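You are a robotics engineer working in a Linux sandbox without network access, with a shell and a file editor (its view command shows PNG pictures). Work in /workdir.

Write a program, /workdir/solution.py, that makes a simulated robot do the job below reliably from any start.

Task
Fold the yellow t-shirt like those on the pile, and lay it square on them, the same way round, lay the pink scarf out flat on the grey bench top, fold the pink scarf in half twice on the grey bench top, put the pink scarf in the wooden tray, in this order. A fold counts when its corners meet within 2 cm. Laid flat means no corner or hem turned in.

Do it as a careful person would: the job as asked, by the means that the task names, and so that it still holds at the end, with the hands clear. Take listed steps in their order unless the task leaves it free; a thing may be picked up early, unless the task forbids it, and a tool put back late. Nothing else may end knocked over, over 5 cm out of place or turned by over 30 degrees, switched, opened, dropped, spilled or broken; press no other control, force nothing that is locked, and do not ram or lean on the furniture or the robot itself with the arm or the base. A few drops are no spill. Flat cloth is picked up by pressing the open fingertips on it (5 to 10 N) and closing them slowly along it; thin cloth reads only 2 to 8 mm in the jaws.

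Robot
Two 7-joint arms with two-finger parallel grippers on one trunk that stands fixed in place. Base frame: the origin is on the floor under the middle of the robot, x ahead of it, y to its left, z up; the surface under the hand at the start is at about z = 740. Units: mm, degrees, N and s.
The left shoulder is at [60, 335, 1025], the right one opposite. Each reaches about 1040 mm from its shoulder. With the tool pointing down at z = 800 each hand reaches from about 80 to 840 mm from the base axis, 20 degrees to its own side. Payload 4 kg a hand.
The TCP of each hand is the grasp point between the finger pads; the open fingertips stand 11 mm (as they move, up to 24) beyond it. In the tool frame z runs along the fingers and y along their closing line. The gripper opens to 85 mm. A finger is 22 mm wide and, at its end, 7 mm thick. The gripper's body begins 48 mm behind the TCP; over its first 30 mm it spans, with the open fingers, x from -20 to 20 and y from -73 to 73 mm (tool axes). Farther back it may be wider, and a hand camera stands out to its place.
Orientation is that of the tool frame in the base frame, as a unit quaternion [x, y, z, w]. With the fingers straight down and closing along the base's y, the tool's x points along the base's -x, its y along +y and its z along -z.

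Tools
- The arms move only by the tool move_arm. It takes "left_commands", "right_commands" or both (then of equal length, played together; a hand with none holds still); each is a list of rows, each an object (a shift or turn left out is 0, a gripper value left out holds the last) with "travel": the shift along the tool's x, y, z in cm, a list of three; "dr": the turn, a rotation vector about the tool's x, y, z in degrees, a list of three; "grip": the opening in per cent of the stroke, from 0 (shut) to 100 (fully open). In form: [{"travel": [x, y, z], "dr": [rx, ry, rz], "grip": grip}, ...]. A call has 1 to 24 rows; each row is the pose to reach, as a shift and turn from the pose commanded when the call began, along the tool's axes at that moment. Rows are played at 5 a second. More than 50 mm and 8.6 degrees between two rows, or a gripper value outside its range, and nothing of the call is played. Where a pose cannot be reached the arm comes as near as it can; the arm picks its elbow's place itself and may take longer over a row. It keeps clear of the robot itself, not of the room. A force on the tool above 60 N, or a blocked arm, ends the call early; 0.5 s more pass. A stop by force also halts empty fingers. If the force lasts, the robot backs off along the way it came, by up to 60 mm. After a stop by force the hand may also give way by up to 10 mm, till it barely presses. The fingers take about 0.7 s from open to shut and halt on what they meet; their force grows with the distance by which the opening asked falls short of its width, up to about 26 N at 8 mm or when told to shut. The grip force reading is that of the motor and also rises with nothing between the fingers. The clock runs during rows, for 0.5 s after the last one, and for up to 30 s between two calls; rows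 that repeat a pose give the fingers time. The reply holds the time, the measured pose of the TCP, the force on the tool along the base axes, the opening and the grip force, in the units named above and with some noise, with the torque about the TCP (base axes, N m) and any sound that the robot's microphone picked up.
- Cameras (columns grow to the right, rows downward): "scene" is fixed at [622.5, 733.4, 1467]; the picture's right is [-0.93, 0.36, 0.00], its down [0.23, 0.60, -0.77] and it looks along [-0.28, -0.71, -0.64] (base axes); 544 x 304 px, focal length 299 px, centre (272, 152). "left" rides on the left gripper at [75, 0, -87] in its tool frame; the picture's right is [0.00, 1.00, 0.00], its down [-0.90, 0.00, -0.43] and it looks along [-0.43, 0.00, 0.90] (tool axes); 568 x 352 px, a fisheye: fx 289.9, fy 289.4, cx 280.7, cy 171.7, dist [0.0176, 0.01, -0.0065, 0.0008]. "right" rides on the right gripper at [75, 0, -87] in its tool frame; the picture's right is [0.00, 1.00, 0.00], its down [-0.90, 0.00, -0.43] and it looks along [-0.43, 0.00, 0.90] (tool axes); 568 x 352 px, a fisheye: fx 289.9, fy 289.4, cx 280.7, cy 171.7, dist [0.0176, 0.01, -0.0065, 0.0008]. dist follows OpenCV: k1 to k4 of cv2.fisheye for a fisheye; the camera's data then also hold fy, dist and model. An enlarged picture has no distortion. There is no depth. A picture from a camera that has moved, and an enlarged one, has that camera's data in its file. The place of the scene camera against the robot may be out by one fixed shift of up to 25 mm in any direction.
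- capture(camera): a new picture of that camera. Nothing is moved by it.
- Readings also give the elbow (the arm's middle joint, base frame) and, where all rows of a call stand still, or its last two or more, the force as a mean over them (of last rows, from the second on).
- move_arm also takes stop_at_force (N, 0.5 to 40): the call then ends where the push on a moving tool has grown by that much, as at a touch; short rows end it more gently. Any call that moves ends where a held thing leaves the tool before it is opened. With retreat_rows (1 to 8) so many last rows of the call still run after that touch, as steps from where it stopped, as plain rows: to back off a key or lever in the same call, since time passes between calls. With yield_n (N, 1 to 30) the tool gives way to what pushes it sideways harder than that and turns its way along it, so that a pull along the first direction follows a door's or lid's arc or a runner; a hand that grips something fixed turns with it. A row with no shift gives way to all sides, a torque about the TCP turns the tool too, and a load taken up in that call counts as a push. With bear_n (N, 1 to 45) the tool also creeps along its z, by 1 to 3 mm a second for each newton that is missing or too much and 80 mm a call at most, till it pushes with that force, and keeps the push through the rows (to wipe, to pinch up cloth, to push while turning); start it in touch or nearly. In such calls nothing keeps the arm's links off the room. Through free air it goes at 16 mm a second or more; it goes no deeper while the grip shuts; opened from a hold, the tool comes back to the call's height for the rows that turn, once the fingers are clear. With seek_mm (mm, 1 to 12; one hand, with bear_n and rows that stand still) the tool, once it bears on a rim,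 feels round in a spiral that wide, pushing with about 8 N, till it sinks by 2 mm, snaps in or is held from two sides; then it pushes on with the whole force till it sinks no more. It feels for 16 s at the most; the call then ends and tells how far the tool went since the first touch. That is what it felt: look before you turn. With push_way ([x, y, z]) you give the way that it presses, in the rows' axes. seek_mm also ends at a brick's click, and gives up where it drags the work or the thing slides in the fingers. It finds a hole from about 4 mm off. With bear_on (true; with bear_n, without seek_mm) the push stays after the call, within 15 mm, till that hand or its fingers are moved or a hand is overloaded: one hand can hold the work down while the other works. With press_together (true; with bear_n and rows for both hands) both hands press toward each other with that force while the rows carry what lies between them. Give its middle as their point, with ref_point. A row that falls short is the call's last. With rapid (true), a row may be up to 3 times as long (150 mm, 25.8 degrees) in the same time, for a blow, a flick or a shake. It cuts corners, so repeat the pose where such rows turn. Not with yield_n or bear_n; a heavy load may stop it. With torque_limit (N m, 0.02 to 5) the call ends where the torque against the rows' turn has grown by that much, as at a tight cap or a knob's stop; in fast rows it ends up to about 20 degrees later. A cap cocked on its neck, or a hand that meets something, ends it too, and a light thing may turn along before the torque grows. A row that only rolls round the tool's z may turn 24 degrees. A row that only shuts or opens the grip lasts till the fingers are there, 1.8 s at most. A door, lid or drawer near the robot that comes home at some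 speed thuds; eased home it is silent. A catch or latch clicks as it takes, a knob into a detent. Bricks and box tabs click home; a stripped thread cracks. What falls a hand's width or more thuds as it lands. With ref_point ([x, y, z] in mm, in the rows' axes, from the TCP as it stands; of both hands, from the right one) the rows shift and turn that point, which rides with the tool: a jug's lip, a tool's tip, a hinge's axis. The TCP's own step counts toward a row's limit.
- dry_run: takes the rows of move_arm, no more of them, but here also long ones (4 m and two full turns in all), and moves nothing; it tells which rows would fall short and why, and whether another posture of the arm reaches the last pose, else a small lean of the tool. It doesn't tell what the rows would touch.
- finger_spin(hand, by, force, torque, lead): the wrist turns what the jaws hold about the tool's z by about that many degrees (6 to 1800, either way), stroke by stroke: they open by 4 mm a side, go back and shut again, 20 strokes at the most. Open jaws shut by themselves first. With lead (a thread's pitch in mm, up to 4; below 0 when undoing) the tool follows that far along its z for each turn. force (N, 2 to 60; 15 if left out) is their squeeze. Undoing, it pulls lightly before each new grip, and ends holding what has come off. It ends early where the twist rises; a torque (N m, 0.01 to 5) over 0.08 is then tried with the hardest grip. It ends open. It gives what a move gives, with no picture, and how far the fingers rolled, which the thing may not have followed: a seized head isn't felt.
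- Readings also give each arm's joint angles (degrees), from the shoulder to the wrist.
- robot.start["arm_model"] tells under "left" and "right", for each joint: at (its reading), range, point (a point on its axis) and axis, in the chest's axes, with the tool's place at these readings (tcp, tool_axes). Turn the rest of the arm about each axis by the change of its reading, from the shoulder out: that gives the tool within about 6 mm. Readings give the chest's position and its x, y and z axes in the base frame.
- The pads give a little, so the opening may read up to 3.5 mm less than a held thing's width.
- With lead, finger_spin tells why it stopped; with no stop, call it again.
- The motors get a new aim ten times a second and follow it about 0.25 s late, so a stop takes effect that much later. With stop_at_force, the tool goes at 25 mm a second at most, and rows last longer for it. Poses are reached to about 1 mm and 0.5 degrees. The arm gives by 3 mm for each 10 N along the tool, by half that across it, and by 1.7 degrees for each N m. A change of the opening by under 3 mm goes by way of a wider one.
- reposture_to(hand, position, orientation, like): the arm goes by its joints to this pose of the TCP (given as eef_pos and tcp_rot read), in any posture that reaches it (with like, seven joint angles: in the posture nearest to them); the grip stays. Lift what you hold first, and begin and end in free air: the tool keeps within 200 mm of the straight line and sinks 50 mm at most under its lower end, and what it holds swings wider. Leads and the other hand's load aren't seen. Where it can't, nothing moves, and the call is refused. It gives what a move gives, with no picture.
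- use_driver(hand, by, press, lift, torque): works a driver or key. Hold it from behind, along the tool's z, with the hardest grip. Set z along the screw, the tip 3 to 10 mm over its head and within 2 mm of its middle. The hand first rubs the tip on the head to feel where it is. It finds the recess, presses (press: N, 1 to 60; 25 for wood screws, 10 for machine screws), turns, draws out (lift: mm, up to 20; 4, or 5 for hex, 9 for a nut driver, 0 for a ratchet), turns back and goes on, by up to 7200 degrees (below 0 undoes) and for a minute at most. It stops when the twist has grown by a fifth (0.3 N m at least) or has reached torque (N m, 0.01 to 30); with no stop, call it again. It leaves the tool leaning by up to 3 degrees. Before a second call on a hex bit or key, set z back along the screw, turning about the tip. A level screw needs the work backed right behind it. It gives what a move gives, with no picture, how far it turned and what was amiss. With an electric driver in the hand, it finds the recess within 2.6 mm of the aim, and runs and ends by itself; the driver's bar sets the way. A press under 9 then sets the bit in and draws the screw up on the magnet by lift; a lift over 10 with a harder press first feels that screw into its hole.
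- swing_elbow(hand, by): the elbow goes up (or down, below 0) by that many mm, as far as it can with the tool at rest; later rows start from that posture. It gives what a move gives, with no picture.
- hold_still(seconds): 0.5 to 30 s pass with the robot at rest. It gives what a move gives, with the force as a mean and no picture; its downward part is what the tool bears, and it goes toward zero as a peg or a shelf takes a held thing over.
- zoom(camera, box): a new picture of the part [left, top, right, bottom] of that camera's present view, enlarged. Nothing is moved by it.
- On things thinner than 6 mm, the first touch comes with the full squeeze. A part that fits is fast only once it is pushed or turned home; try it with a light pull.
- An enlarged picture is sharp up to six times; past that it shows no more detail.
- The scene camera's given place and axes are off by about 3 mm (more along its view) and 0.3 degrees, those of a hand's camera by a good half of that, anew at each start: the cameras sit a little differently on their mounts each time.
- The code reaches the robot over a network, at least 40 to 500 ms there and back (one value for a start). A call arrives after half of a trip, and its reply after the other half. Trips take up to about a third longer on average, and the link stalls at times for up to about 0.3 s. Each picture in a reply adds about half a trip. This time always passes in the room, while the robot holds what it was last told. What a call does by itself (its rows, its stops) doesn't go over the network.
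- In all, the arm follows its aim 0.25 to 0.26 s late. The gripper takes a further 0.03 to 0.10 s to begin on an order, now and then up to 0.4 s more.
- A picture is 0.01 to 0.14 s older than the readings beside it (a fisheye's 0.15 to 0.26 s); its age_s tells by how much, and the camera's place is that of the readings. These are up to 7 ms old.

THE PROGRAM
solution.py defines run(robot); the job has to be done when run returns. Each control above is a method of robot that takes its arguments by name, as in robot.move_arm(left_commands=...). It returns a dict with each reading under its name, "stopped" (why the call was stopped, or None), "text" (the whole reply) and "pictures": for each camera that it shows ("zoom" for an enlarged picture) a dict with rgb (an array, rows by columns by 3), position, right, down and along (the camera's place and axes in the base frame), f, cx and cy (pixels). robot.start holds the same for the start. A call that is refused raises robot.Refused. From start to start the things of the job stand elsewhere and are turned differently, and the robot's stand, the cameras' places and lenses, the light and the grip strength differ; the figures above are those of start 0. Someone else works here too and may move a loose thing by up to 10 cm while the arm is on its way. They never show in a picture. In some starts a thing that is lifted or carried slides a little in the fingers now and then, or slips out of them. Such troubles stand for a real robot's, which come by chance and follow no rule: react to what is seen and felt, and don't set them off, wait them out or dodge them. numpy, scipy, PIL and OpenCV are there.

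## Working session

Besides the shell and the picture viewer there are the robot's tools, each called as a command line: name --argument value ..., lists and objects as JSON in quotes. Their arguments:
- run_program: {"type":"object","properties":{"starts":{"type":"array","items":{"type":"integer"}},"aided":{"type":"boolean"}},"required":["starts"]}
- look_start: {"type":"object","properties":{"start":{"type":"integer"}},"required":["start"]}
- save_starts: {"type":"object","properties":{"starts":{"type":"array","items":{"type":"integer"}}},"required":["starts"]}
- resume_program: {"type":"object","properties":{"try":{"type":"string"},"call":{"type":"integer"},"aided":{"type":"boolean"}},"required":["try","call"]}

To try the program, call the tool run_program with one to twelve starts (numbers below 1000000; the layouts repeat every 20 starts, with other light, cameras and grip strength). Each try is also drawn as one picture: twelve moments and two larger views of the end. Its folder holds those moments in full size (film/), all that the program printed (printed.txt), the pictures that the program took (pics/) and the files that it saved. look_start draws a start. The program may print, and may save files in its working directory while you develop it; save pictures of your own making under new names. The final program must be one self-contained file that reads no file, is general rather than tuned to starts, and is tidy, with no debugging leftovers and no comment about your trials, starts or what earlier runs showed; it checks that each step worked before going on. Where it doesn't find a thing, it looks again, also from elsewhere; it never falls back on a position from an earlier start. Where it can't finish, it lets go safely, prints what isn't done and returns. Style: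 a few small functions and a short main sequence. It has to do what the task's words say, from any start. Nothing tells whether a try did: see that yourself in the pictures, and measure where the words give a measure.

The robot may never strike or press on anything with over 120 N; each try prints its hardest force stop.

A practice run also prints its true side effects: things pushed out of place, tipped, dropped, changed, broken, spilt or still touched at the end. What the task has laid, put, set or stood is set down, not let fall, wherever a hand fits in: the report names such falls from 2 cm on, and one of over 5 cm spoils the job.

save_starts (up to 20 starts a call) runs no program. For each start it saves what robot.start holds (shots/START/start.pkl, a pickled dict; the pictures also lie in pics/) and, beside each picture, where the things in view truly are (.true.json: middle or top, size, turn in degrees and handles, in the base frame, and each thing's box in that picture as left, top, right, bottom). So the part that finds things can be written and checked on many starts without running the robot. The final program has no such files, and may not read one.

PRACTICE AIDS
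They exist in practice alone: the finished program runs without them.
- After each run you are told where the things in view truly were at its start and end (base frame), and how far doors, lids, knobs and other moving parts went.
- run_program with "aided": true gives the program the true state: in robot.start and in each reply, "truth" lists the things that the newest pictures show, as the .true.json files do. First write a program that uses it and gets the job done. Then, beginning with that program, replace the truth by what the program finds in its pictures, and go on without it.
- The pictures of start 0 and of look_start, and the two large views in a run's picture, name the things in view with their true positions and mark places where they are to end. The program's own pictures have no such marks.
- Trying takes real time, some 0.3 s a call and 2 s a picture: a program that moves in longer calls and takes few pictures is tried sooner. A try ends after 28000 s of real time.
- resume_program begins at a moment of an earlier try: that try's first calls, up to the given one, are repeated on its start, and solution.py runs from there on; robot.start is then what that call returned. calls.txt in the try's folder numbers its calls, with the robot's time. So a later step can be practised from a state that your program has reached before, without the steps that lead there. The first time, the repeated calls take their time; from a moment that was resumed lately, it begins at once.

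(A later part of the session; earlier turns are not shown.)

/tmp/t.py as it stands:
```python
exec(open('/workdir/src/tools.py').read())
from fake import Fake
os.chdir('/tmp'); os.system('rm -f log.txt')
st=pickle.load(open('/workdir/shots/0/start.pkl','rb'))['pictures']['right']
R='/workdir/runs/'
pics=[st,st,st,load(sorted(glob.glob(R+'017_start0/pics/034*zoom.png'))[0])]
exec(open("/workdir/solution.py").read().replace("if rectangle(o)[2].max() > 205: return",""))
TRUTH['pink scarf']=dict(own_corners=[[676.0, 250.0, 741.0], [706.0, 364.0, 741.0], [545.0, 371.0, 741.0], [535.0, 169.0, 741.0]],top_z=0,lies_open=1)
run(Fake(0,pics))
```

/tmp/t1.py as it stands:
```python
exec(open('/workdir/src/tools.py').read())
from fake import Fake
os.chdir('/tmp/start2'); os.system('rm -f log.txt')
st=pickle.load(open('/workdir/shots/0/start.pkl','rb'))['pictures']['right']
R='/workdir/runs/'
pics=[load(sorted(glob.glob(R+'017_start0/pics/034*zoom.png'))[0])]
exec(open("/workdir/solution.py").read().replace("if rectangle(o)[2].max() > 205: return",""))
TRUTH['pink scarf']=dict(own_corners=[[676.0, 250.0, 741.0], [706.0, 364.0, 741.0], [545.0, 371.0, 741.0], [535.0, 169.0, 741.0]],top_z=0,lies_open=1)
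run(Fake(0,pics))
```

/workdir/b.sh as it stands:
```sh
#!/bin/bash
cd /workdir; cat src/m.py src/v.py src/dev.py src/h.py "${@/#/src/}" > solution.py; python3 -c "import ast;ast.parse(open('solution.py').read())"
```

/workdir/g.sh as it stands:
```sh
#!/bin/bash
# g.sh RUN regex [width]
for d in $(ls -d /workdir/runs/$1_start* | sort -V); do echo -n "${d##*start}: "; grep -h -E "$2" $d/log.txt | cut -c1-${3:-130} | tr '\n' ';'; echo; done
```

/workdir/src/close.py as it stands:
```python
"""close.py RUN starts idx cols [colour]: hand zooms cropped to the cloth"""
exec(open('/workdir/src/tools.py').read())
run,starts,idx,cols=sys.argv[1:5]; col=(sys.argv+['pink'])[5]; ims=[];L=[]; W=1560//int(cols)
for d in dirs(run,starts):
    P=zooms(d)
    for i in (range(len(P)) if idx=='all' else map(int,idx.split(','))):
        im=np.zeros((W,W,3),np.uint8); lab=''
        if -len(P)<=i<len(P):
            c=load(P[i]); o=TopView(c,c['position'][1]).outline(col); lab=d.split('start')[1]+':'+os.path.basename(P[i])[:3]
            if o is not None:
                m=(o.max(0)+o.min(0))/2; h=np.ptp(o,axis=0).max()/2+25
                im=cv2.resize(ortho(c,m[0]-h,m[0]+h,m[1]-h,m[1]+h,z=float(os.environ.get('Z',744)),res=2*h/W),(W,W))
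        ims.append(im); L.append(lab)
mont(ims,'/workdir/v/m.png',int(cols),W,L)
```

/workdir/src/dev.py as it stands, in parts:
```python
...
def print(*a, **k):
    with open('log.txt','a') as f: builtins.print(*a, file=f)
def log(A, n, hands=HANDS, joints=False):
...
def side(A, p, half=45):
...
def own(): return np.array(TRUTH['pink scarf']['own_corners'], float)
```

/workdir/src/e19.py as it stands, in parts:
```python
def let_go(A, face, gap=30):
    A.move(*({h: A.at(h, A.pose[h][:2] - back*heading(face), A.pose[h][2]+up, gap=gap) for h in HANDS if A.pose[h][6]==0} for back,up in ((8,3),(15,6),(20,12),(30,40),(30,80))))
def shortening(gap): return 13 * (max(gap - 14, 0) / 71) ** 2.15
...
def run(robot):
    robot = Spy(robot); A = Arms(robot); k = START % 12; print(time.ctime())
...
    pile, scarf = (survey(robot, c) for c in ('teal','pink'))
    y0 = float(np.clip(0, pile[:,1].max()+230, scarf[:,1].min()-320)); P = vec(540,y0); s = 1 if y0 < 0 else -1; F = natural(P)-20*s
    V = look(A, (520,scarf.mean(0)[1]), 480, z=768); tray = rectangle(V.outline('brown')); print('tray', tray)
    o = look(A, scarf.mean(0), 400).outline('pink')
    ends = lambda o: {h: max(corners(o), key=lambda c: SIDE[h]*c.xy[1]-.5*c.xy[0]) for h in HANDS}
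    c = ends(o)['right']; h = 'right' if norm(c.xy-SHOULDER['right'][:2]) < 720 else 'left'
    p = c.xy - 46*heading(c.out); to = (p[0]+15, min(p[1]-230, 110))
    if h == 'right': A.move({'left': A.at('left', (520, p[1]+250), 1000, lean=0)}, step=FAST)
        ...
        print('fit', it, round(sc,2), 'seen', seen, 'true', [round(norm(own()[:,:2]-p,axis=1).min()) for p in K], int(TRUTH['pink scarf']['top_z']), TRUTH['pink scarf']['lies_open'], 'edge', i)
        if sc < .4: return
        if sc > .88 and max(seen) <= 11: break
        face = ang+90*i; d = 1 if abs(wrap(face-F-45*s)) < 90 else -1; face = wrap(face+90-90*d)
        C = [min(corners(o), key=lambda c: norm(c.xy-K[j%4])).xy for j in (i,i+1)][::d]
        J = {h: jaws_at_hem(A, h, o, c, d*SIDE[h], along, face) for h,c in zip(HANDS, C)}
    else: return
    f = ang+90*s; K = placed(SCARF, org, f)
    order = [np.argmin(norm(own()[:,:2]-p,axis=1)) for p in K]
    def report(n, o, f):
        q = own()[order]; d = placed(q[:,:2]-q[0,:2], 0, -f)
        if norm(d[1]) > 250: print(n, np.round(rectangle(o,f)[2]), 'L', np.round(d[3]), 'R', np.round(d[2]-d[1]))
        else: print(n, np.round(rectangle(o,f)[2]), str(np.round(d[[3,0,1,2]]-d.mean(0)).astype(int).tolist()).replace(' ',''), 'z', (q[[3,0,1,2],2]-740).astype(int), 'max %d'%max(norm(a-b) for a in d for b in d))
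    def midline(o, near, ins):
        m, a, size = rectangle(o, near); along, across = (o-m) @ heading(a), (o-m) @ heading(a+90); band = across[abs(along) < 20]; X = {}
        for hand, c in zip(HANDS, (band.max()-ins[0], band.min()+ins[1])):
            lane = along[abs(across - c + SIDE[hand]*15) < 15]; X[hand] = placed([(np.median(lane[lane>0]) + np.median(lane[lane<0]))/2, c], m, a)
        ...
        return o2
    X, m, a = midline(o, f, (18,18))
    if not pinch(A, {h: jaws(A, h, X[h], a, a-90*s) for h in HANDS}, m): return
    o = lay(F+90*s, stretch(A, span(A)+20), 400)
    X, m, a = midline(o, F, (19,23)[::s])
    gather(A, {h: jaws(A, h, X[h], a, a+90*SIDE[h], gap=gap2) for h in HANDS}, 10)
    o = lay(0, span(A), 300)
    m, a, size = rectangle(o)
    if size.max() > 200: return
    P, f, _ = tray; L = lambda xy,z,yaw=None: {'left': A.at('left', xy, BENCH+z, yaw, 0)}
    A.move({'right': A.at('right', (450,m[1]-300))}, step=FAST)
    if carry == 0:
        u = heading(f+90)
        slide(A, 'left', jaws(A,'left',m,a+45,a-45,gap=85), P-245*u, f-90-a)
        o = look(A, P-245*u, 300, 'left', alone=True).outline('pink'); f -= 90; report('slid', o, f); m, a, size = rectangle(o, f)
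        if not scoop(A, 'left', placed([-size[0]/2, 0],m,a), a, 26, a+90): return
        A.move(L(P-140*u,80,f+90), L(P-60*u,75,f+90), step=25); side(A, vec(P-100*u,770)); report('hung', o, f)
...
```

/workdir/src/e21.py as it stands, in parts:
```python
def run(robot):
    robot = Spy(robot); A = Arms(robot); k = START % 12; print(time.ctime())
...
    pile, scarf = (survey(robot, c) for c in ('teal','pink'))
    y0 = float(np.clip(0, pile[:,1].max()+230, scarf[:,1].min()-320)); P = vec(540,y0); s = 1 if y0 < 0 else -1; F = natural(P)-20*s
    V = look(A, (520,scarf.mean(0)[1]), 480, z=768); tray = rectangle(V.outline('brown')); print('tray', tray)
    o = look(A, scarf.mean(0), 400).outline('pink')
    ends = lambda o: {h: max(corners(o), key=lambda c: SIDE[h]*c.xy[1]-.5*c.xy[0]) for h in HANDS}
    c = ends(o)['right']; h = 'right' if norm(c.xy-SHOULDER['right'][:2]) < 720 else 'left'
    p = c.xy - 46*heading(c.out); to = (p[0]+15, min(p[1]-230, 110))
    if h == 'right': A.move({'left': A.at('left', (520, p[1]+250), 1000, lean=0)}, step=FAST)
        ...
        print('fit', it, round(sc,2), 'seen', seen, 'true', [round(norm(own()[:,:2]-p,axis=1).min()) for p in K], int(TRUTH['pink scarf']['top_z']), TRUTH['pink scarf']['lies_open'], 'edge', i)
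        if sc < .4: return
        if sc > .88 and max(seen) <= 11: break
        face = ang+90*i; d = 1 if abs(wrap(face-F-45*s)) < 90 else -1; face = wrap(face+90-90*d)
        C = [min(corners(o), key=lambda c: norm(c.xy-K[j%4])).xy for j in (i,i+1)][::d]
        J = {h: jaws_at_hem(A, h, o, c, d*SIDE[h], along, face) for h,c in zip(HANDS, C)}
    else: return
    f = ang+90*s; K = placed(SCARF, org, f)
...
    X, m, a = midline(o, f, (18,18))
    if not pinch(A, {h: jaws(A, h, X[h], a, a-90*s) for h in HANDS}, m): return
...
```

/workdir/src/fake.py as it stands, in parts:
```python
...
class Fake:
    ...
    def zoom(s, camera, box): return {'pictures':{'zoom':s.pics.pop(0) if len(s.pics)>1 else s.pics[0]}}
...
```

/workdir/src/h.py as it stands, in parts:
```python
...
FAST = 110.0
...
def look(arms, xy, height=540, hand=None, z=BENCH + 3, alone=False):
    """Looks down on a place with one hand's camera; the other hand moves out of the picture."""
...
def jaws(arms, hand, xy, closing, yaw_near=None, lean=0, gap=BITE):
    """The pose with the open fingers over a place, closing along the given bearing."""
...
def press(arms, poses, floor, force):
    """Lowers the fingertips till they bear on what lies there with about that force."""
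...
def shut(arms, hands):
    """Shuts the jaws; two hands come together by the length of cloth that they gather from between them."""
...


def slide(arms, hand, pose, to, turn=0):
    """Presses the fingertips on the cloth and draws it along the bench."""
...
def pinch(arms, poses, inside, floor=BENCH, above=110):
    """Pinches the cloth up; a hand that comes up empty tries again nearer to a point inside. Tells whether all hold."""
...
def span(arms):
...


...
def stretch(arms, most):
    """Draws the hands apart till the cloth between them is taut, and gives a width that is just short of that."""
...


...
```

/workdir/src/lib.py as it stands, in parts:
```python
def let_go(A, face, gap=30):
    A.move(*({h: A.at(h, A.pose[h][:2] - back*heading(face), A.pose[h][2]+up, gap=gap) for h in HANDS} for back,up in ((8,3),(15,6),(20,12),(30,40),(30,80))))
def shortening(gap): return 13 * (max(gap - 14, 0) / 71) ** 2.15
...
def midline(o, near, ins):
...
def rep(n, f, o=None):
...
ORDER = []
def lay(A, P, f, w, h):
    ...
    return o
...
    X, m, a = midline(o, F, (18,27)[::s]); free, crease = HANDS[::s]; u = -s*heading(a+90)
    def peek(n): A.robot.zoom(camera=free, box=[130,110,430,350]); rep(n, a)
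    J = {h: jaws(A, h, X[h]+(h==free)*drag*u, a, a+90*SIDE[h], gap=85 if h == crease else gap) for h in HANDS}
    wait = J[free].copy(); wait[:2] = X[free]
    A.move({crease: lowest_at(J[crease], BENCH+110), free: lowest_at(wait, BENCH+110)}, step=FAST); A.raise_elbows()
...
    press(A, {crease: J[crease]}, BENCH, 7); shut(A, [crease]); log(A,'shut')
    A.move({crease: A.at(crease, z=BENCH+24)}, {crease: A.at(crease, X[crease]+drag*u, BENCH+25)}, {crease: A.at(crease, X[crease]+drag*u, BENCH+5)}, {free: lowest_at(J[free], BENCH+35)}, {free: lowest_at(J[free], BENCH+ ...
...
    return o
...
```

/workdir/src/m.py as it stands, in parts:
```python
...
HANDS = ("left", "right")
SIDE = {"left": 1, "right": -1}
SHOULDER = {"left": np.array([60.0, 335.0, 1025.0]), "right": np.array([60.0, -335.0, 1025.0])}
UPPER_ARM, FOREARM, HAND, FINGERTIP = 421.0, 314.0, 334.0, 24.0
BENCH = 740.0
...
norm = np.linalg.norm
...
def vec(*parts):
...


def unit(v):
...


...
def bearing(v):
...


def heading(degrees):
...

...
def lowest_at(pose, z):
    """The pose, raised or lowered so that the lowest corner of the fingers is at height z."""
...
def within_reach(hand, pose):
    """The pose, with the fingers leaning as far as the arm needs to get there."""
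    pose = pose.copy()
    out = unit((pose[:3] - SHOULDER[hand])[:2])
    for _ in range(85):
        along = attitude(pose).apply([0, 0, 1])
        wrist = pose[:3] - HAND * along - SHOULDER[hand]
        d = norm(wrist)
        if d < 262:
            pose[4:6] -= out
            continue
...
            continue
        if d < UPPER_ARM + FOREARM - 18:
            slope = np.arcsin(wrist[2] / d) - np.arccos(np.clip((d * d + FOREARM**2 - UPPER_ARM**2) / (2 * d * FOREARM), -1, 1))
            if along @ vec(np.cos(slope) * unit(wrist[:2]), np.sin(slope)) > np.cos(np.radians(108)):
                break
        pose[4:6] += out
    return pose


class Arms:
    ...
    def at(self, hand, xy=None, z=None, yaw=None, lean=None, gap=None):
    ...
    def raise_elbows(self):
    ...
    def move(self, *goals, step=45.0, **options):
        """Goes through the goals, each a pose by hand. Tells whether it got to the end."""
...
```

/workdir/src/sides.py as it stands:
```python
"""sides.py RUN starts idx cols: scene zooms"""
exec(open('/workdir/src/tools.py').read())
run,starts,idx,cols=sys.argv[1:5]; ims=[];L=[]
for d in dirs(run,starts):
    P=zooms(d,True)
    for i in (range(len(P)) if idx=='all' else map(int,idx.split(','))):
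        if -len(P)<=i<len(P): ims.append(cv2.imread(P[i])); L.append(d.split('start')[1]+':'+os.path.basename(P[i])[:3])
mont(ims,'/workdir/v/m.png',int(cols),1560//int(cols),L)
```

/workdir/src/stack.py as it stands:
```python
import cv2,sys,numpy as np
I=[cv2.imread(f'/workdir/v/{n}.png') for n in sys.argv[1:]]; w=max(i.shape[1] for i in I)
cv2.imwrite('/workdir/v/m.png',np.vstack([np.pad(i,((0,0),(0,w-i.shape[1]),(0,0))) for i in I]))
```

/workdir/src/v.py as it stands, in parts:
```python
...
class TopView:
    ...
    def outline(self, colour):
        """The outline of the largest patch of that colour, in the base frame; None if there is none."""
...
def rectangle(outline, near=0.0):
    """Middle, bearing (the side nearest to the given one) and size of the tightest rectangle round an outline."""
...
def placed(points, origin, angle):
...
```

View /workdir/v/m.png

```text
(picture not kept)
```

```bash
cd /workdir
python3 - <<'E'
s=open('src/m.py').read()
s=s.replace("""        if d < UPPER_ARM + FOREARM - 18:""","""        if norm((wrist + SHOULDER[hand])[:2]) < 268:
            pose[4:6] -= unit(pose[:2])
            continue
        if d < UPPER_ARM + FOREARM - 18:""")
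open('src/m.py','w').write(s)
s=open('src/lib.py').read()
s=s[:s.index("def fold2(")]+'''def fold2(A, o, F, s, P, kind):
    drag, gap, end = [(22,70,0),(22,70,3.5),(30,80,0)][kind]
    X, m, a = midline(o, F, (18,27)[::s]); free, crease = HANDS[::s]; u = -s*heading(a+90)
    def peek(n): A.robot.zoom(camera=free, box=[130,110,430,350]); rep(n, a)
    J = {h: jaws(A, h, X[h]+(h==free)*drag*u, a, a+90*SIDE[h], gap=85 if h == crease else gap) for h in HANDS}
    wait = J[free].copy(); wait[:2] = X[free]
    A.move({crease: lowest_at(J[crease], BENCH+110), free: lowest_at(wait, BENCH+110)}, step=FAST); A.raise_elbows()
    A.move({crease: lowest_at(J[crease], BENCH+55), free: lowest_at(wait, BENCH+65)})
    press(A, {crease: J[crease]}, BENCH, 7); shut(A, [crease]); log(A,'shut')
    A.move({crease: A.at(crease, z=BENCH+24)}, {crease: A.at(crease, X[crease]+drag*u, BENCH+25)}, {crease: A.at(crease, X[crease]+drag*u, BENCH+5)}, {free: lowest_at(J[free], BENCH+35)}, {free: lowest_at(J[free], BENCH+3)}, step=15); peek('arch')
    if kind == 2: press(A, {free: J[free]}, BENCH, 8)
    A.move(*({free: A.at(free, z=A.pose[free][2]+min(t,1)*shortening(gap), gap=end)} for t in (.3,.6,.9,1,1,1,1))); log(A,'shut'); peek('shut')
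    return lay(A, P, 0, span(A)-2, 300)
def square(A, o, a, s, floor=BENCH, gap=70):
    m, a, size = rectangle(o, a); u = heading(a+45*s); C = o[np.argmin(o@u)]; R = norm(o-C,axis=1).max(); u = unit(m-C); print('radius', R)
    p = jaws(A, 'left', C+(R-12)*u, bearing(u)+90, -20, gap=gap)
    A.move({'left': lowest_at(p, floor+70)}, step=FAST); A.raise_elbows(); press(A, {'left': p}, floor, 4); p = A.pose['left']
    A.move(*({'left': A.at('left', z=p[2]+shortening(gap)-shortening(g), gap=g)} for g in np.linspace(gap,28,8)[1:]))
    A.robot.zoom(camera='left', box=[130,110,430,350]); rep('squeezed', a)
    A.move({'left': A.at('left', gap=40)}, {'left': A.at('left', z=floor+70, gap=40)})
    o = look(A, m, 300, 'left', floor+3, alone=True).outline('pink'); rep('squared', a, o)
    return o
def carry(A, o, s, tray, off):
    P, f, _ = tray; m, a, size = rectangle(o); u = heading(f+90); L = lambda x,z: {'left': A.at('left', P+x*u-s*off*heading(f), BENCH+z, f, 0)}
    slide(A, 'left', jaws(A,'left',m,a+45,a-45,gap=85), P-250*u, f-90-a)
    o = look(A, P-250*u, 300, 'left', alone=True).outline('pink'); m, a, size = rectangle(o, f-90); rep('slid', a, o)
    if not pinch(A, {'left': jaws(A,'left',placed([15-size[0]/2,-s*off],m,a),a,a+90,-2*u)}, m, above=70): return
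    A.move(L(-135,85), L(-60,80), step=25); side(A, vec(P-100*u,770)); rep('raised', a)
    A.move(L(0,55), L(50,32), L(76,17), step=25); log(A,'laid')
    A.move(*({'left': A.at('left', A.pose['left'][:2] + back*u, A.pose['left'][2]+up, gap=22)} for back,up in ((4,3),(8,8),(12,20),(20,40),(20,90))))
    o = look(A, P, 300, z=750).outline('pink'); rep('intray', a, o); print('off', np.round(placed(rectangle(o)[0]-P,0,-f)), time.ctime())
'''
s=s.replace("for h in HANDS if A.pose[h][6]==0} for back,up in ((8,3),(15,6)","for h in HANDS} for back,up in ((8,3),(15,6)")
open('src/lib.py','w').write(s)
s=open('src/e19.py').read()
s=s[s.index("def run(robot)"):s.index("    order = [")].replace("along, lean, carry = 33, 30, k%3; gap2 = [60,75][k%2]; print('variant', carry, gap2)","along = 33; print('variant', k%3, k%2)")
s+='''    ORDER[:] = [np.argmin(norm(own()[:,:2]-p,axis=1)) for p in K[[3,0,1,2]]][::s]
    X, m, a = midline(o, f, (18,18))
    if not pinch(A, {h: jaws(A, h, X[h], a, a-90*s) for h in HANDS}, m): return
    o = lay(A, P+[15,40*s], F+90*s, stretch(A, span(A)+20), 400)
    o = fold2(A, o, F, s, vec(520, min(tray[0][1]-300, 60)), k%3)
    if rectangle(o)[2].max() > 205: return
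    A.move({'right': A.at('right', (450,o.mean(0)[1]-330))}, step=FAST)
    o = square(A, o, 0, s)
    carry(A, o, s, tray, 25*(k%2))
'''
open('src/e21.py','w').write(s)
E
./b.sh lib.py e21.py; sed -i 's/if size.max() > 200: return/if rectangle(o)[2].max() > 205: return/' /tmp/t.py /tmp/t1.py; python3 /tmp/t.py && tail -1 /tmp/log.txt | cut -c1-200; python3 /tmp/t1.py && tail -1 /tmp/start2/log.txt | cut -c1-200
```

```text
off [ 180. -321.] Tue Dec 22 20:10:47 2026
off [ 204. -260.] Tue Dec 22 20:10:51 2026
```

```bash
cd /workdir && sed -i 's/C+(R-12)\*u/C+(R-4)*u/; s/np.linspace(gap,28,8)/np.linspace(gap,28,9)/; s/floor=BENCH, gap=70):/floor=BENCH, gap=85):/' src/lib.py && ./b.sh lib.py e21.py
```

```text
(no output)
```

run_program --starts '[0,1,2,3,16,5,6,19,8,9,10,11]' --aided true

```text
start 0: the program ran to its end; ended at 232 s after 112 calls; force stops 0; side effects: none; picture: runs/026_start0/film.png
truly, at the start (base frame, mm): yellow t-shirt middle [621.0, -576.0, 774.0], its own corners (two of the hem, then the upper outer ends) [[559.0, -574.0, 742.0], [615.0, -575.0, 741.0], [656.0, -672.0, 741.0], [567.0, -494.0, 741.0]], the middle of its top edge [706.0, -592.0, 745.0], 20% lying open; pink scarf middle [643.0, 284.0, 757.0], its own corners [[676.0, 250.0, 741.0], [706.0, 363.0, 741.0], [545.0, 371.0, 741.0], [535.0, 169.0, 741.0]], 37% lying open; grey bench top top [598.0, -160.0, 740.0], turned 90.0 degrees; wooden tray top [363.0, 240.0, 746.0], turned -90.0 degrees; wooden tray middle [363.0, 240.0, 754.0], turned -90.0 degrees
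truly, at the end (base frame, mm): yellow t-shirt middle [621.0, -576.0, 774.0], its own corners (two of the hem, then the upper outer ends) [[559.0, -574.0, 742.0], [615.0, -575.0, 741.0], [656.0, -672.0, 741.0], [567.0, -494.0, 741.0]], the middle of its top edge [706.0, -592.0, 745.0], 20% lying open; pink scarf middle [366.0, 257.0, 751.0], its own corners [[429.0, 164.0, 748.0], [436.0, 167.0, 748.0], [452.0, 191.0, 756.0], [437.0, 177.0, 747.0]], 26% lying open; grey bench top top [598.0, -160.0, 740.0], turned 90.0 degrees; wooden tray top [363.0, 240.0, 746.0], turned -90.0 degrees; wooden tray middle [363.0, 240.0, 754.0], turned -90.0 degrees

start 1: the program ran to its end; ended at 125 s after 69 calls; force stops 0; side effects: none; picture: runs/026_start1/film.png
truly, at the start (base frame, mm): yellow t-shirt middle [621.0, -576.0, 774.0], its own corners (two of the hem, then the upper outer ends) [[559.0, -574.0, 742.0], [615.0, -575.0, 741.0], [656.0, -672.0, 741.0], [567.0, -494.0, 741.0]], the middle of its top edge [706.0, -592.0, 745.0], 20% lying open; pink scarf middle [643.0, 284.0, 757.0], its own corners [[676.0, 250.0, 741.0], [706.0, 363.0, 741.0], [545.0, 371.0, 741.0], [535.0, 169.0, 741.0]], 37% lying open; grey bench top top [598.0, -160.0, 740.0], turned 90.0 degrees; wooden tray top [363.0, 240.0, 746.0], turned -90.0 degrees; wooden tray middle [363.0, 240.0, 754.0], turned -90.0 degrees
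truly, at the end (base frame, mm): yellow t-shirt middle [621.0, -576.0, 774.0], its own corners (two of the hem, then the upper outer ends) [[559.0, -574.0, 742.0], [615.0, -575.0, 741.0], [656.0, -672.0, 741.0], [567.0, -494.0, 741.0]], the middle of its top edge [706.0, -592.0, 745.0], 20% lying open; pink scarf middle [535.0, -170.0, 741.0], its own corners [[756.0, -112.0, 750.0], [480.0, 57.0, 741.0], [305.0, -224.0, 741.0], [584.0, -372.0, 741.0]], 99% lying open; grey bench top top [598.0, -160.0, 740.0], turned 90.0 degrees; wooden tray top [363.0, 240.0, 746.0], turned -90.0 degrees; wooden tray middle [363.0, 240.0, 754.0], turned -90.0 degrees

start 2: the program ran to its end; ended at 176 s after 94 calls; force stops 0; side effects: none; picture: runs/026_start2/film.png
truly, at the start (base frame, mm): yellow t-shirt middle [615.0, -684.0, 774.0], its own corners (two of the hem, then the upper outer ends) [[677.0, -686.0, 742.0], [621.0, -685.0, 741.0], [580.0, -588.0, 741.0], [669.0, -766.0, 741.0]], the middle of its top edge [530.0, -668.0, 745.0], 20% lying open; pink scarf middle [643.0, 184.0, 757.0], its own corners [[676.0, 150.0, 741.0], [706.0, 263.0, 741.0], [545.0, 271.0, 741.0], [535.0, 69.0, 741.0]], 37% lying open; grey bench top top [598.0, -260.0, 740.0], turned 90.0 degrees; wooden tray top [364.0, 122.0, 746.0], turned -90.0 degrees; wooden tray middle [364.0, 122.0, 754.0], turned -90.0 degrees; folded teal t-shirt middle [362.0, -697.0, 771.0], turned -87.0 degrees; folded green t-shirt middle [373.0, -692.0, 750.0], turned -90.0 degrees
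truly, at the end (base frame, mm): yellow t-shirt middle [615.0, -684.0, 774.0], its own corners (two of the hem, then the upper outer ends) [[677.0, -686.0, 742.0], [621.0, -685.0, 741.0], [580.0, -588.0, 741.0], [669.0, -766.0, 741.0]], the middle of its top edge [530.0, -668.0, 745.0], 20% lying open; pink scarf middle [357.0, 137.0, 749.0], its own corners [[421.0, 47.0, 749.0], [423.0, 47.0, 752.0], [441.0, 69.0, 756.0], [424.0, 46.0, 747.0]], 27% lying open; grey bench top top [598.0, -260.0, 740.0], turned 90.0 degrees; wooden tray top [364.0, 122.0, 746.0], turned -90.0 degrees; wooden tray middle [364.0, 122.0, 754.0], turned -90.0 degrees

start 3: the program ran to its end; ended at 177 s after 100 calls; force stops 0; side effects: none; picture: runs/026_start3/film.png
truly, at the start (base frame, mm): yellow t-shirt middle [622.0, -576.0, 774.0], its own corners (two of the hem, then the upper outer ends) [[559.0, -574.0, 742.0], [615.0, -574.0, 741.0], [656.0, -672.0, 741.0], [568.0, -494.0, 741.0]], the middle of its top edge [706.0, -592.0, 745.0], 20% lying open; pink scarf middle [643.0, 284.0, 757.0], its own corners [[676.0, 250.0, 741.0], [706.0, 364.0, 741.0], [545.0, 371.0, 741.0], [535.0, 169.0, 741.0]], 37% lying open; grey bench top top [598.0, -160.0, 740.0], turned 90.0 degrees; wooden tray top [363.0, 240.0, 746.0], turned -90.0 degrees; wooden tray middle [363.0, 240.0, 754.0], turned -90.0 degrees
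truly, at the end (base frame, mm): yellow t-shirt middle [622.0, -576.0, 774.0], its own corners (two of the hem, then the upper outer ends) [[559.0, -574.0, 742.0], [615.0, -574.0, 741.0], [656.0, -672.0, 741.0], [568.0, -494.0, 741.0]], the middle of its top edge [706.0, -592.0, 745.0], 20% lying open; pink scarf middle [363.0, 249.0, 748.0], its own corners [[434.0, 160.0, 749.0], [434.0, 159.0, 750.0], [437.0, 165.0, 753.0], [435.0, 167.0, 747.0]], 26% lying open; grey bench top top [598.0, -160.0, 740.0], turned 90.0 degrees; wooden tray top [363.0, 240.0, 746.0], turned -90.0 degrees; wooden tray middle [363.0, 240.0, 754.0], turned -90.0 degrees

start 16: the program ran to its end; ended at 192 s after 115 calls; force stops 0; side effects: none; picture: runs/026_start16/film.png
truly, at the start (base frame, mm): yellow t-shirt middle [621.0, -476.0, 774.0], its own corners (two of the hem, then the upper outer ends) [[559.0, -474.0, 742.0], [615.0, -475.0, 741.0], [656.0, -572.0, 741.0], [567.0, -394.0, 741.0]], the middle of its top edge [706.0, -492.0, 745.0], 20% lying open; pink scarf middle [643.0, 384.0, 757.0], its own corners [[676.0, 350.0, 741.0], [706.0, 463.0, 741.0], [545.0, 471.0, 741.0], [535.0, 269.0, 741.0]], 37% lying open; grey bench top top [598.0, -60.0, 740.0], turned 90.0 degrees; wooden tray top [361.0, 345.0, 746.0], turned -87.0 degrees; wooden tray middle [361.0, 345.0, 754.0], turned -87.0 degrees; folded teal t-shirt middle [371.0, -437.0, 771.0], turned -101.0 degrees; folded green t-shirt middle [381.0, -438.0, 750.0], turned -104.0 degrees
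truly, at the end (base frame, mm): yellow t-shirt middle [621.0, -476.0, 774.0], its own corners (two of the hem, then the upper outer ends) [[559.0, -474.0, 742.0], [615.0, -475.0, 741.0], [656.0, -572.0, 741.0], [567.0, -394.0, 741.0]], the middle of its top edge [706.0, -492.0, 745.0], 20% lying open; pink scarf middle [369.0, 358.0, 749.0], its own corners [[448.0, 276.0, 747.0], [448.0, 276.0, 754.0], [464.0, 307.0, 756.0], [455.0, 290.0, 747.0]], 28% lying open; grey bench top top [598.0, -60.0, 740.0], turned 90.0 degrees; wooden tray top [361.0, 345.0, 746.0], turned -87.0 degrees; wooden tray middle [361.0, 345.0, 754.0], turned -87.0 degrees; folded teal t-shirt middle [371.0, -437.0, 771.0], turned -101.0 degrees; folded green t-shirt middle [381.0, -438.0, 750.0], turned -104.0 degrees

start 5: the program ran to its end; ended at 210 s after 113 calls; force stops 0; side effects: none; picture: runs/026_start5/film.png
truly, at the start (base frame, mm): yellow t-shirt middle [622.0, -576.0, 774.0], its own corners (two of the hem, then the upper outer ends) [[559.0, -574.0, 742.0], [615.0, -574.0, 741.0], [656.0, -672.0, 741.0], [568.0, -494.0, 741.0]], the middle of its top edge [706.0, -592.0, 745.0], 20% lying open; pink scarf middle [643.0, 284.0, 757.0], its own corners [[676.0, 250.0, 741.0], [706.0, 364.0, 741.0], [545.0, 371.0, 741.0], [535.0, 169.0, 741.0]], 37% lying open; grey bench top top [598.0, -160.0, 740.0], turned 90.0 degrees; wooden tray top [363.0, 240.0, 746.0], turned -90.0 degrees; wooden tray middle [363.0, 240.0, 754.0], turned -90.0 degrees
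truly, at the end (base frame, mm): yellow t-shirt middle [622.0, -576.0, 774.0], its own corners (two of the hem, then the upper outer ends) [[559.0, -574.0, 742.0], [615.0, -574.0, 741.0], [656.0, -672.0, 741.0], [568.0, -494.0, 741.0]], the middle of its top edge [706.0, -592.0, 745.0], 20% lying open; pink scarf middle [356.0, 250.0, 750.0], its own corners [[410.0, 148.0, 750.0], [420.0, 164.0, 750.0], [417.0, 167.0, 759.0], [408.0, 145.0, 747.0]], 26% lying open; grey bench top top [598.0, -160.0, 740.0], turned 90.0 degrees; wooden tray top [363.0, 240.0, 746.0], turned -90.0 degrees; wooden tray middle [363.0, 240.0, 754.0], turned -90.0 degrees

start 6: the program ran to its end; ended at 196 s after 95 calls; force stops 0; side effects: none; picture: runs/026_start6/film.png
truly, at the start (base frame, mm): yellow t-shirt middle [621.0, -576.0, 774.0], its own corners (two of the hem, then the upper outer ends) [[559.0, -574.0, 742.0], [615.0, -575.0, 741.0], [656.0, -672.0, 741.0], [567.0, -494.0, 741.0]], the middle of its top edge [706.0, -592.0, 745.0], 20% lying open; pink scarf middle [643.0, 284.0, 757.0], its own corners [[676.0, 250.0, 741.0], [706.0, 363.0, 741.0], [545.0, 371.0, 741.0], [535.0, 169.0, 741.0]], 37% lying open; grey bench top top [598.0, -160.0, 740.0], turned 90.0 degrees; wooden tray top [363.0, 240.0, 746.0], turned -90.0 degrees; wooden tray middle [363.0, 240.0, 754.0], turned -90.0 degrees; folded teal t-shirt middle [365.0, -584.0, 771.0], turned -79.0 degrees; folded green t-shirt middle [375.0, -571.0, 750.0], turned -81.0 degrees
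truly, at the end (base frame, mm): yellow t-shirt middle [621.0, -576.0, 774.0], its own corners (two of the hem, then the upper outer ends) [[559.0, -574.0, 742.0], [615.0, -575.0, 741.0], [656.0, -672.0, 741.0], [567.0, -494.0, 741.0]], the middle of its top edge [706.0, -592.0, 745.0], 20% lying open; pink scarf middle [368.0, 263.0, 749.0], its own corners [[441.0, 175.0, 749.0], [444.0, 176.0, 751.0], [456.0, 205.0, 753.0], [443.0, 183.0, 747.0]], 27% lying open; grey bench top top [598.0, -160.0, 740.0], turned 90.0 degrees; wooden tray top [363.0, 240.0, 746.0], turned -90.0 degrees; wooden tray middle [363.0, 240.0, 754.0], turned -90.0 degrees

start 19: the program ran to its end; ended at 224 s after 97 calls; force stops 0; side effects: none; picture: runs/026_start19/film.png
truly, at the start (base frame, mm): yellow t-shirt middle [621.0, -476.0, 774.0], its own corners (two of the hem, then the upper outer ends) [[559.0, -474.0, 742.0], [615.0, -475.0, 741.0], [656.0, -572.0, 741.0], [567.0, -394.0, 741.0]], the middle of its top edge [706.0, -492.0, 745.0], 20% lying open; pink scarf middle [643.0, 384.0, 757.0], its own corners [[676.0, 350.0, 741.0], [706.0, 463.0, 741.0], [545.0, 471.0, 741.0], [535.0, 269.0, 741.0]], 37% lying open; grey bench top top [598.0, -60.0, 740.0], turned 90.0 degrees; wooden tray top [363.0, 339.0, 746.0], turned -92.0 degrees; wooden tray middle [363.0, 339.0, 754.0], turned -92.0 degrees
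truly, at the end (base frame, mm): yellow t-shirt middle [621.0, -476.0, 774.0], its own corners (two of the hem, then the upper outer ends) [[559.0, -474.0, 742.0], [615.0, -475.0, 741.0], [656.0, -572.0, 741.0], [567.0, -394.0, 741.0]], the middle of its top edge [706.0, -492.0, 745.0], 20% lying open; pink scarf middle [362.0, 351.0, 749.0], its own corners [[422.0, 255.0, 753.0], [422.0, 256.0, 754.0], [428.0, 269.0, 754.0], [437.0, 268.0, 747.0]], 26% lying open; grey bench top top [598.0, -60.0, 740.0], turned 90.0 degrees; wooden tray top [363.0, 339.0, 746.0], turned -92.0 degrees; wooden tray middle [363.0, 339.0, 754.0], turned -92.0 degrees

start 8: the program ran to its end; ended at 170 s after 83 calls; force stops 0; side effects: none; picture: runs/026_start8/film.png
truly, at the start (base frame, mm): yellow t-shirt middle [615.0, -284.0, 774.0], its own corners (two of the hem, then the upper outer ends) [[677.0, -286.0, 742.0], [621.0, -285.0, 741.0], [580.0, -188.0, 741.0], [669.0, -366.0, 741.0]], the middle of its top edge [530.0, -268.0, 745.0], 20% lying open; pink scarf middle [643.0, 584.0, 757.0], its own corners [[676.0, 550.0, 741.0], [706.0, 663.0, 741.0], [545.0, 671.0, 741.0], [535.0, 469.0, 741.0]], 37% lying open; grey bench top top [598.0, 140.0, 740.0], turned 90.0 degrees; wooden tray top [361.0, 516.0, 746.0], turned -89.0 degrees; wooden tray middle [361.0, 516.0, 754.0], turned -89.0 degrees; folded teal t-shirt middle [367.0, -264.0, 771.0], turned -101.0 degrees
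truly, at the end (base frame, mm): yellow t-shirt middle [615.0, -284.0, 774.0], its own corners (two of the hem, then the upper outer ends) [[677.0, -286.0, 742.0], [621.0, -285.0, 741.0], [580.0, -188.0, 741.0], [669.0, -366.0, 741.0]], the middle of its top edge [530.0, -268.0, 745.0], 20% lying open; pink scarf middle [365.0, 528.0, 749.0], its own corners [[278.0, 464.0, 752.0], [297.0, 436.0, 749.0], [296.0, 437.0, 748.0], [290.0, 446.0, 747.0]], 27% lying open; grey bench top top [598.0, 140.0, 740.0], turned 90.0 degrees; wooden tray top [361.0, 516.0, 746.0], turned -89.0 degrees; wooden tray middle [361.0, 516.0, 754.0], turned -89.0 degrees; folded teal t-shirt middle [367.0, -264.0, 771.0], turned -101.0 degrees; folded green t-shirt middle [377.0, -267.0, 750.0], turned -103.0 degrees

start 9: the program ran to its end; ended at 186 s after 96 calls; force stops 0; side effects: none; picture: runs/026_start9/film.png
truly, at the start (base frame, mm): yellow t-shirt middle [622.0, -576.0, 774.0], its own corners (two of the hem, then the upper outer ends) [[559.0, -574.0, 742.0], [615.0, -574.0, 741.0], [656.0, -672.0, 741.0], [568.0, -494.0, 741.0]], the middle of its top edge [706.0, -592.0, 745.0], 20% lying open; pink scarf middle [643.0, 284.0, 757.0], its own corners [[676.0, 250.0, 741.0], [706.0, 364.0, 741.0], [545.0, 371.0, 741.0], [535.0, 169.0, 741.0]], 37% lying open; grey bench top top [598.0, -160.0, 740.0], turned 90.0 degrees; wooden tray top [363.0, 240.0, 746.0], turned -90.0 degrees; wooden tray middle [363.0, 240.0, 754.0], turned -90.0 degrees
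truly, at the end (base frame, mm): yellow t-shirt middle [622.0, -576.0, 774.0], its own corners (two of the hem, then the upper outer ends) [[559.0, -574.0, 742.0], [615.0, -574.0, 741.0], [656.0, -672.0, 741.0], [568.0, -494.0, 741.0]], the middle of its top edge [706.0, -592.0, 745.0], 20% lying open; pink scarf middle [364.0, 248.0, 748.0], its own corners [[435.0, 159.0, 750.0], [438.0, 161.0, 751.0], [433.0, 166.0, 751.0], [436.0, 168.0, 747.0]], 26% lying open; grey bench top top [598.0, -160.0, 740.0], turned 90.0 degrees; wooden tray top [363.0, 240.0, 746.0], turned -90.0 degrees; wooden tray middle [363.0, 240.0, 754.0], turned -90.0 degrees

start 10: the program ran to its end; ended at 53 s after 26 calls; force stops 0; side effects: none; picture: runs/026_start10/film.png
truly, at the start (base frame, mm): yellow t-shirt middle [622.0, -576.0, 774.0], its own corners (two of the hem, then the upper outer ends) [[559.0, -574.0, 742.0], [615.0, -574.0, 741.0], [656.0, -672.0, 741.0], [568.0, -494.0, 741.0]], the middle of its top edge [706.0, -592.0, 745.0], 20% lying open; pink scarf middle [643.0, 284.0, 757.0], its own corners [[676.0, 250.0, 741.0], [706.0, 364.0, 741.0], [545.0, 371.0, 741.0], [535.0, 169.0, 741.0]], 37% lying open; grey bench top top [598.0, -160.0, 740.0], turned 90.0 degrees; wooden tray top [363.0, 240.0, 746.0], turned -90.0 degrees; wooden tray middle [363.0, 240.0, 754.0], turned -90.0 degrees
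truly, at the end (base frame, mm): yellow t-shirt middle [622.0, -576.0, 774.0], its own corners (two of the hem, then the upper outer ends) [[559.0, -574.0, 742.0], [615.0, -574.0, 741.0], [656.0, -672.0, 741.0], [568.0, -494.0, 741.0]], the middle of its top edge [706.0, -592.0, 745.0], 20% lying open; pink scarf middle [469.0, -308.0, 751.0], its own corners [[528.0, -378.0, 741.0], [564.0, -225.0, 741.0], [521.0, -359.0, 741.0], [293.0, -242.0, 741.0]], 36% lying open; grey bench top top [598.0, -160.0, 740.0], turned 90.0 degrees; wooden tray top [365.0, 256.0, 746.0], turned -88.0 degrees; wooden tray middle [365.0, 256.0, 754.0], turned -88.0 degrees

start 11: the program ran to its end; ended at 197 s after 99 calls; force stops 0; side effects: none; picture: runs/026_start11/film.png
truly, at the start (base frame, mm): yellow t-shirt middle [622.0, -576.0, 774.0], its own corners (two of the hem, then the upper outer ends) [[559.0, -574.0, 742.0], [615.0, -574.0, 741.0], [656.0, -672.0, 741.0], [568.0, -494.0, 741.0]], the middle of its top edge [706.0, -592.0, 745.0], 20% lying open; pink scarf middle [643.0, 284.0, 757.0], its own corners [[676.0, 250.0, 741.0], [706.0, 364.0, 741.0], [545.0, 371.0, 741.0], [535.0, 169.0, 741.0]], 37% lying open; grey bench top top [598.0, -160.0, 740.0], turned 90.0 degrees; wooden tray top [363.0, 240.0, 746.0], turned -90.0 degrees; wooden tray middle [363.0, 240.0, 754.0], turned -90.0 degrees
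truly, at the end (base frame, mm): yellow t-shirt middle [622.0, -576.0, 774.0], its own corners (two of the hem, then the upper outer ends) [[559.0, -574.0, 742.0], [615.0, -574.0, 741.0], [656.0, -672.0, 741.0], [568.0, -494.0, 741.0]], the middle of its top edge [706.0, -592.0, 745.0], 20% lying open; pink scarf middle [354.0, 240.0, 750.0], its own corners [[401.0, 130.0, 755.0], [393.0, 130.0, 752.0], [420.0, 160.0, 752.0], [419.0, 164.0, 747.0]], 28% lying open; grey bench top top [598.0, -160.0, 740.0], turned 90.0 degrees; wooden tray top [363.0, 240.0, 746.0], turned -90.0 degrees; wooden tray middle [363.0, 240.0, 754.0], turned -90.0 degrees
```

```bash
cd /workdir; ./g.sh 026 "^variant|^fit|^>> (fold|arch|shut|squared|intray)|RETRY|!" 100 | sed -E 's/ seen [^;]*//g; s/>> //g; s/ z \[[^]]*\]//g; s/\. /,/g'; python3 src/sides.py 026 all -1 6; cp v/m.png v/b.png; Z=750 python3 src/close.py 026 all -1 12; cp v/m.png v/c.png; python3 src/stack.py b c
```

```text
0: variant 0 0;fit 0 0.82;fit 1 0.95;fit 2 0.95;fold [170,342.] [[-1,162],[-6,171],[6,-164],[2,-169]] max 340;arch  [[-148,-5],[-159,-6],[153,8],[154,3]] max 313;shut  [[-114,4],[-136,2],[124,0],[125,-6]] max 261;   ! 82 left hand out of reach, approached as far as the arm can: row 5 (row 5: the arm would meet t;fold [173,171.] [[-18,4],[8,-6],[6,1],[4,0]] max 28;squared [177,170.] [[-12,3],[6,-5],[4,2],[2,0]] max 19;intray [183,183.] [[-2,-1],[10,-10],[8,-3],[-16,14]] max 35;
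1: variant 1 1;fit 0 0.8;fit 1 0.88;fit 2 0.86;fit 3 0.94;
2: variant 2 0;fit 0 0.78;fit 1 0.95;fold [169,339.] [[3,166],[-3,168],[0,-167],[0,-167]] max 334;arch  [[-139,2],[-141,-2],[140,1],[140,-1]] max 281;shut  [[-112,10],[-122,9],[121,-12],[113,-8]] max 243;fold [183,181.] [[-9,1],[9,-11],[10,-5],[-11,14]] max 32;squared [180,174.] [[-7,2],[7,-5],[8,0],[-8,4]] max 17;intray [176,186.] [[6,-3],[5,-6],[5,-4],[-17,14]] max 29;
3: variant 0 1;fit 0 0.82;fit 1 0.97;fold [172,340.] [[2,167],[-1,169],[-1,-166],[0,-169]] max 337;arch  [[-141,1],[-143,-2],[141,1],[143,0]] max 285;shut  [[-114,3],[-129,-5],[128,-4],[115,5]] max 257;   ! 69 left hand out of reach, approached as far as the arm can: row 3 (row 3: the arm would meet t;   ! 70 left hand out of reach, approached as far as the arm can: row 1 (row 1: the arm would meet t;fold [198,173.] [[-17,6],[9,-6],[12,-7],[-5,6]] max 31;squared [175,171.] [[-10,1],[6,-2],[6,0],[-3,1]] max 16;intray [177,172.] [[-4,0],[3,-1],[4,-1],[-2,2]] max 8;
5: variant 2 1;fit 0 0.74;fit 1 0.77;fit 2 0.94;fold [171,337.] [[1,166],[-4,167],[2,-165],[1,-167]] max 334;arch  [[-132,2],[-134,-2],[133,1],[133,-1]] max 267;shut  [[-80,3],[-95,1],[87,-2],[89,-3]] max 183;   ! 83 left hand out of reach, approached as far as the arm can: row 4 (row 4: the arm would meet t;fold [172,174.] [[-6,-25],[18,-4],[-5,15],[-6,15]] max 40;squared [171,170.] [[-12,-21],[11,-2],[1,12],[0,12]] max 35;intray [175,174.] [[11,-6],[8,-4],[-8,6],[-11,3]] max 23;
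6: variant 0 0;fit 0 0.77;fit 1 0.94;fold [172,340.] [[4,164],[0,168],[1,-167],[-5,-165]] max 334;arch  [[-149,5],[-153,2],[152,0],[150,-6]] max 305;shut  [[-129,6],[-134,4],[132,-2],[131,-8]] max 265;   ! 67 left hand out of reach, approached as far as the arm can: row 4 (row 4: the arm would meet t;fold [173,172.] [[-10,2],[4,0],[4,2],[2,-4]] max 15;squared [174,170.] [[-11,3],[3,-1],[5,2],[2,-4]] max 16;intray [180,183.] [[2,-3],[10,-5],[9,-2],[-20,10]] max 33;
8: variant 2 0;fit 0 0.95;fold [171,344.] [[2,-165],[-5,-167],[0,166],[3,167]] max 334;arch  [[-134,-2],[-136,5],[135,-1],[135,-2]] max 271;shut  [[-93,-2],[-98,2],[95,1],[96,-1]] max 193;fold [175,172.] [[-10,-2],[4,5],[8,2],[-1,-4]] max 18;squared [175,172.] [[-8,-1],[3,3],[5,2],[0,-3]] max 13;intray [180,181.] [[0,0],[9,6],[10,7],[-18,-12]] max 33;
9: variant 0 1;fit 0 0.66;fit 1 0.94;fold [171,338.] [[6,165],[2,169],[-2,-168],[-7,-166]] max 337;arch  [[-138,4],[-142,0],[141,2],[139,-5]] max 283;shut  [[-95,2],[-116,3],[106,1],[105,-5]] max 222;   ! 67 left hand out of reach, approached as far as the arm can: row 4 (row 4: the arm would meet t;fold [176,171.] [[-40,-10],[16,2],[12,7],[10,0]] max 57;squared [175,170.] [[-40,-6],[16,1],[13,6],[10,-1]] max 55;intray [175,170.] [[-5,0],[5,0],[2,3],[-2,-3]] max 9;
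10: variant 1 0;fit 0 0.3;
11: variant 2 1;fit 0 0.7;fit 1 0.96;fold [170,350.] [[3,161],[3,174],[8,-161],[-14,-174]] max 348;arch  [[-142,8],[-156,9],[146,6],[152,-22]] max 309;shut  [[-101,9],[-120,14],[110,-6],[111,-18]] max 233;   ! 69 left hand out of reach, approached as far as the arm can: row 2 (row 2: the arm would meet t;   ! 70 left hand out of reach, approached as far as the arm can: row 1 (row 1: the arm would meet t;fold [189,179.] [[-33,3],[16,0],[22,-8],[-5,6]] max 56;squared [185,174.] [[-26,3],[12,-3],[18,-8],[-4,7]] max 45;intray [198,176.] [[-18,11],[16,-7],[16,-15],[-14,12]] max 42;
16: variant 1 0;fit 0 0.85;fit 1 0.9;fit 2 0.96;fold [173,343.] [[3,165],[-2,168],[1,-165],[-3,-167]] max 335;arch  [[-141,2],[-143,-2],[142,2],[142,-1]] max 285;shut  [[-111,5],[-130,-5],[128,-3],[113,3]] max 257;fold [185,171.] [[-16,7],[12,-6],[12,-6],[-8,4]] max 30;squared [181,170.] [[-11,4],[9,-3],[9,-3],[-8,3]] max 20;intray [182,181.] [[-3,1],[11,-7],[11,-7],[-19,12]] max 34;
19: variant 1 1;fit 0 0.82;fit 1 0.96;fold [172,346.] [[4,164],[-1,168],[-3,-166],[1,-167]] max 335;arch  [[-139,2],[-143,-2],[140,-2],[142,1]] max 285;shut  [[-123,7],[-140,0],[131,-6],[133,-2]] max 272;fold [173,178.] [[-22,11],[8,-5],[7,-4],[7,-1]] max 34;squared [175,172.] [[-16,5],[6,-3],[5,-2],[5,0]] max 23;intray [182,176.] [[-6,10],[7,-5],[6,-5],[-7,1]] max 19;
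```

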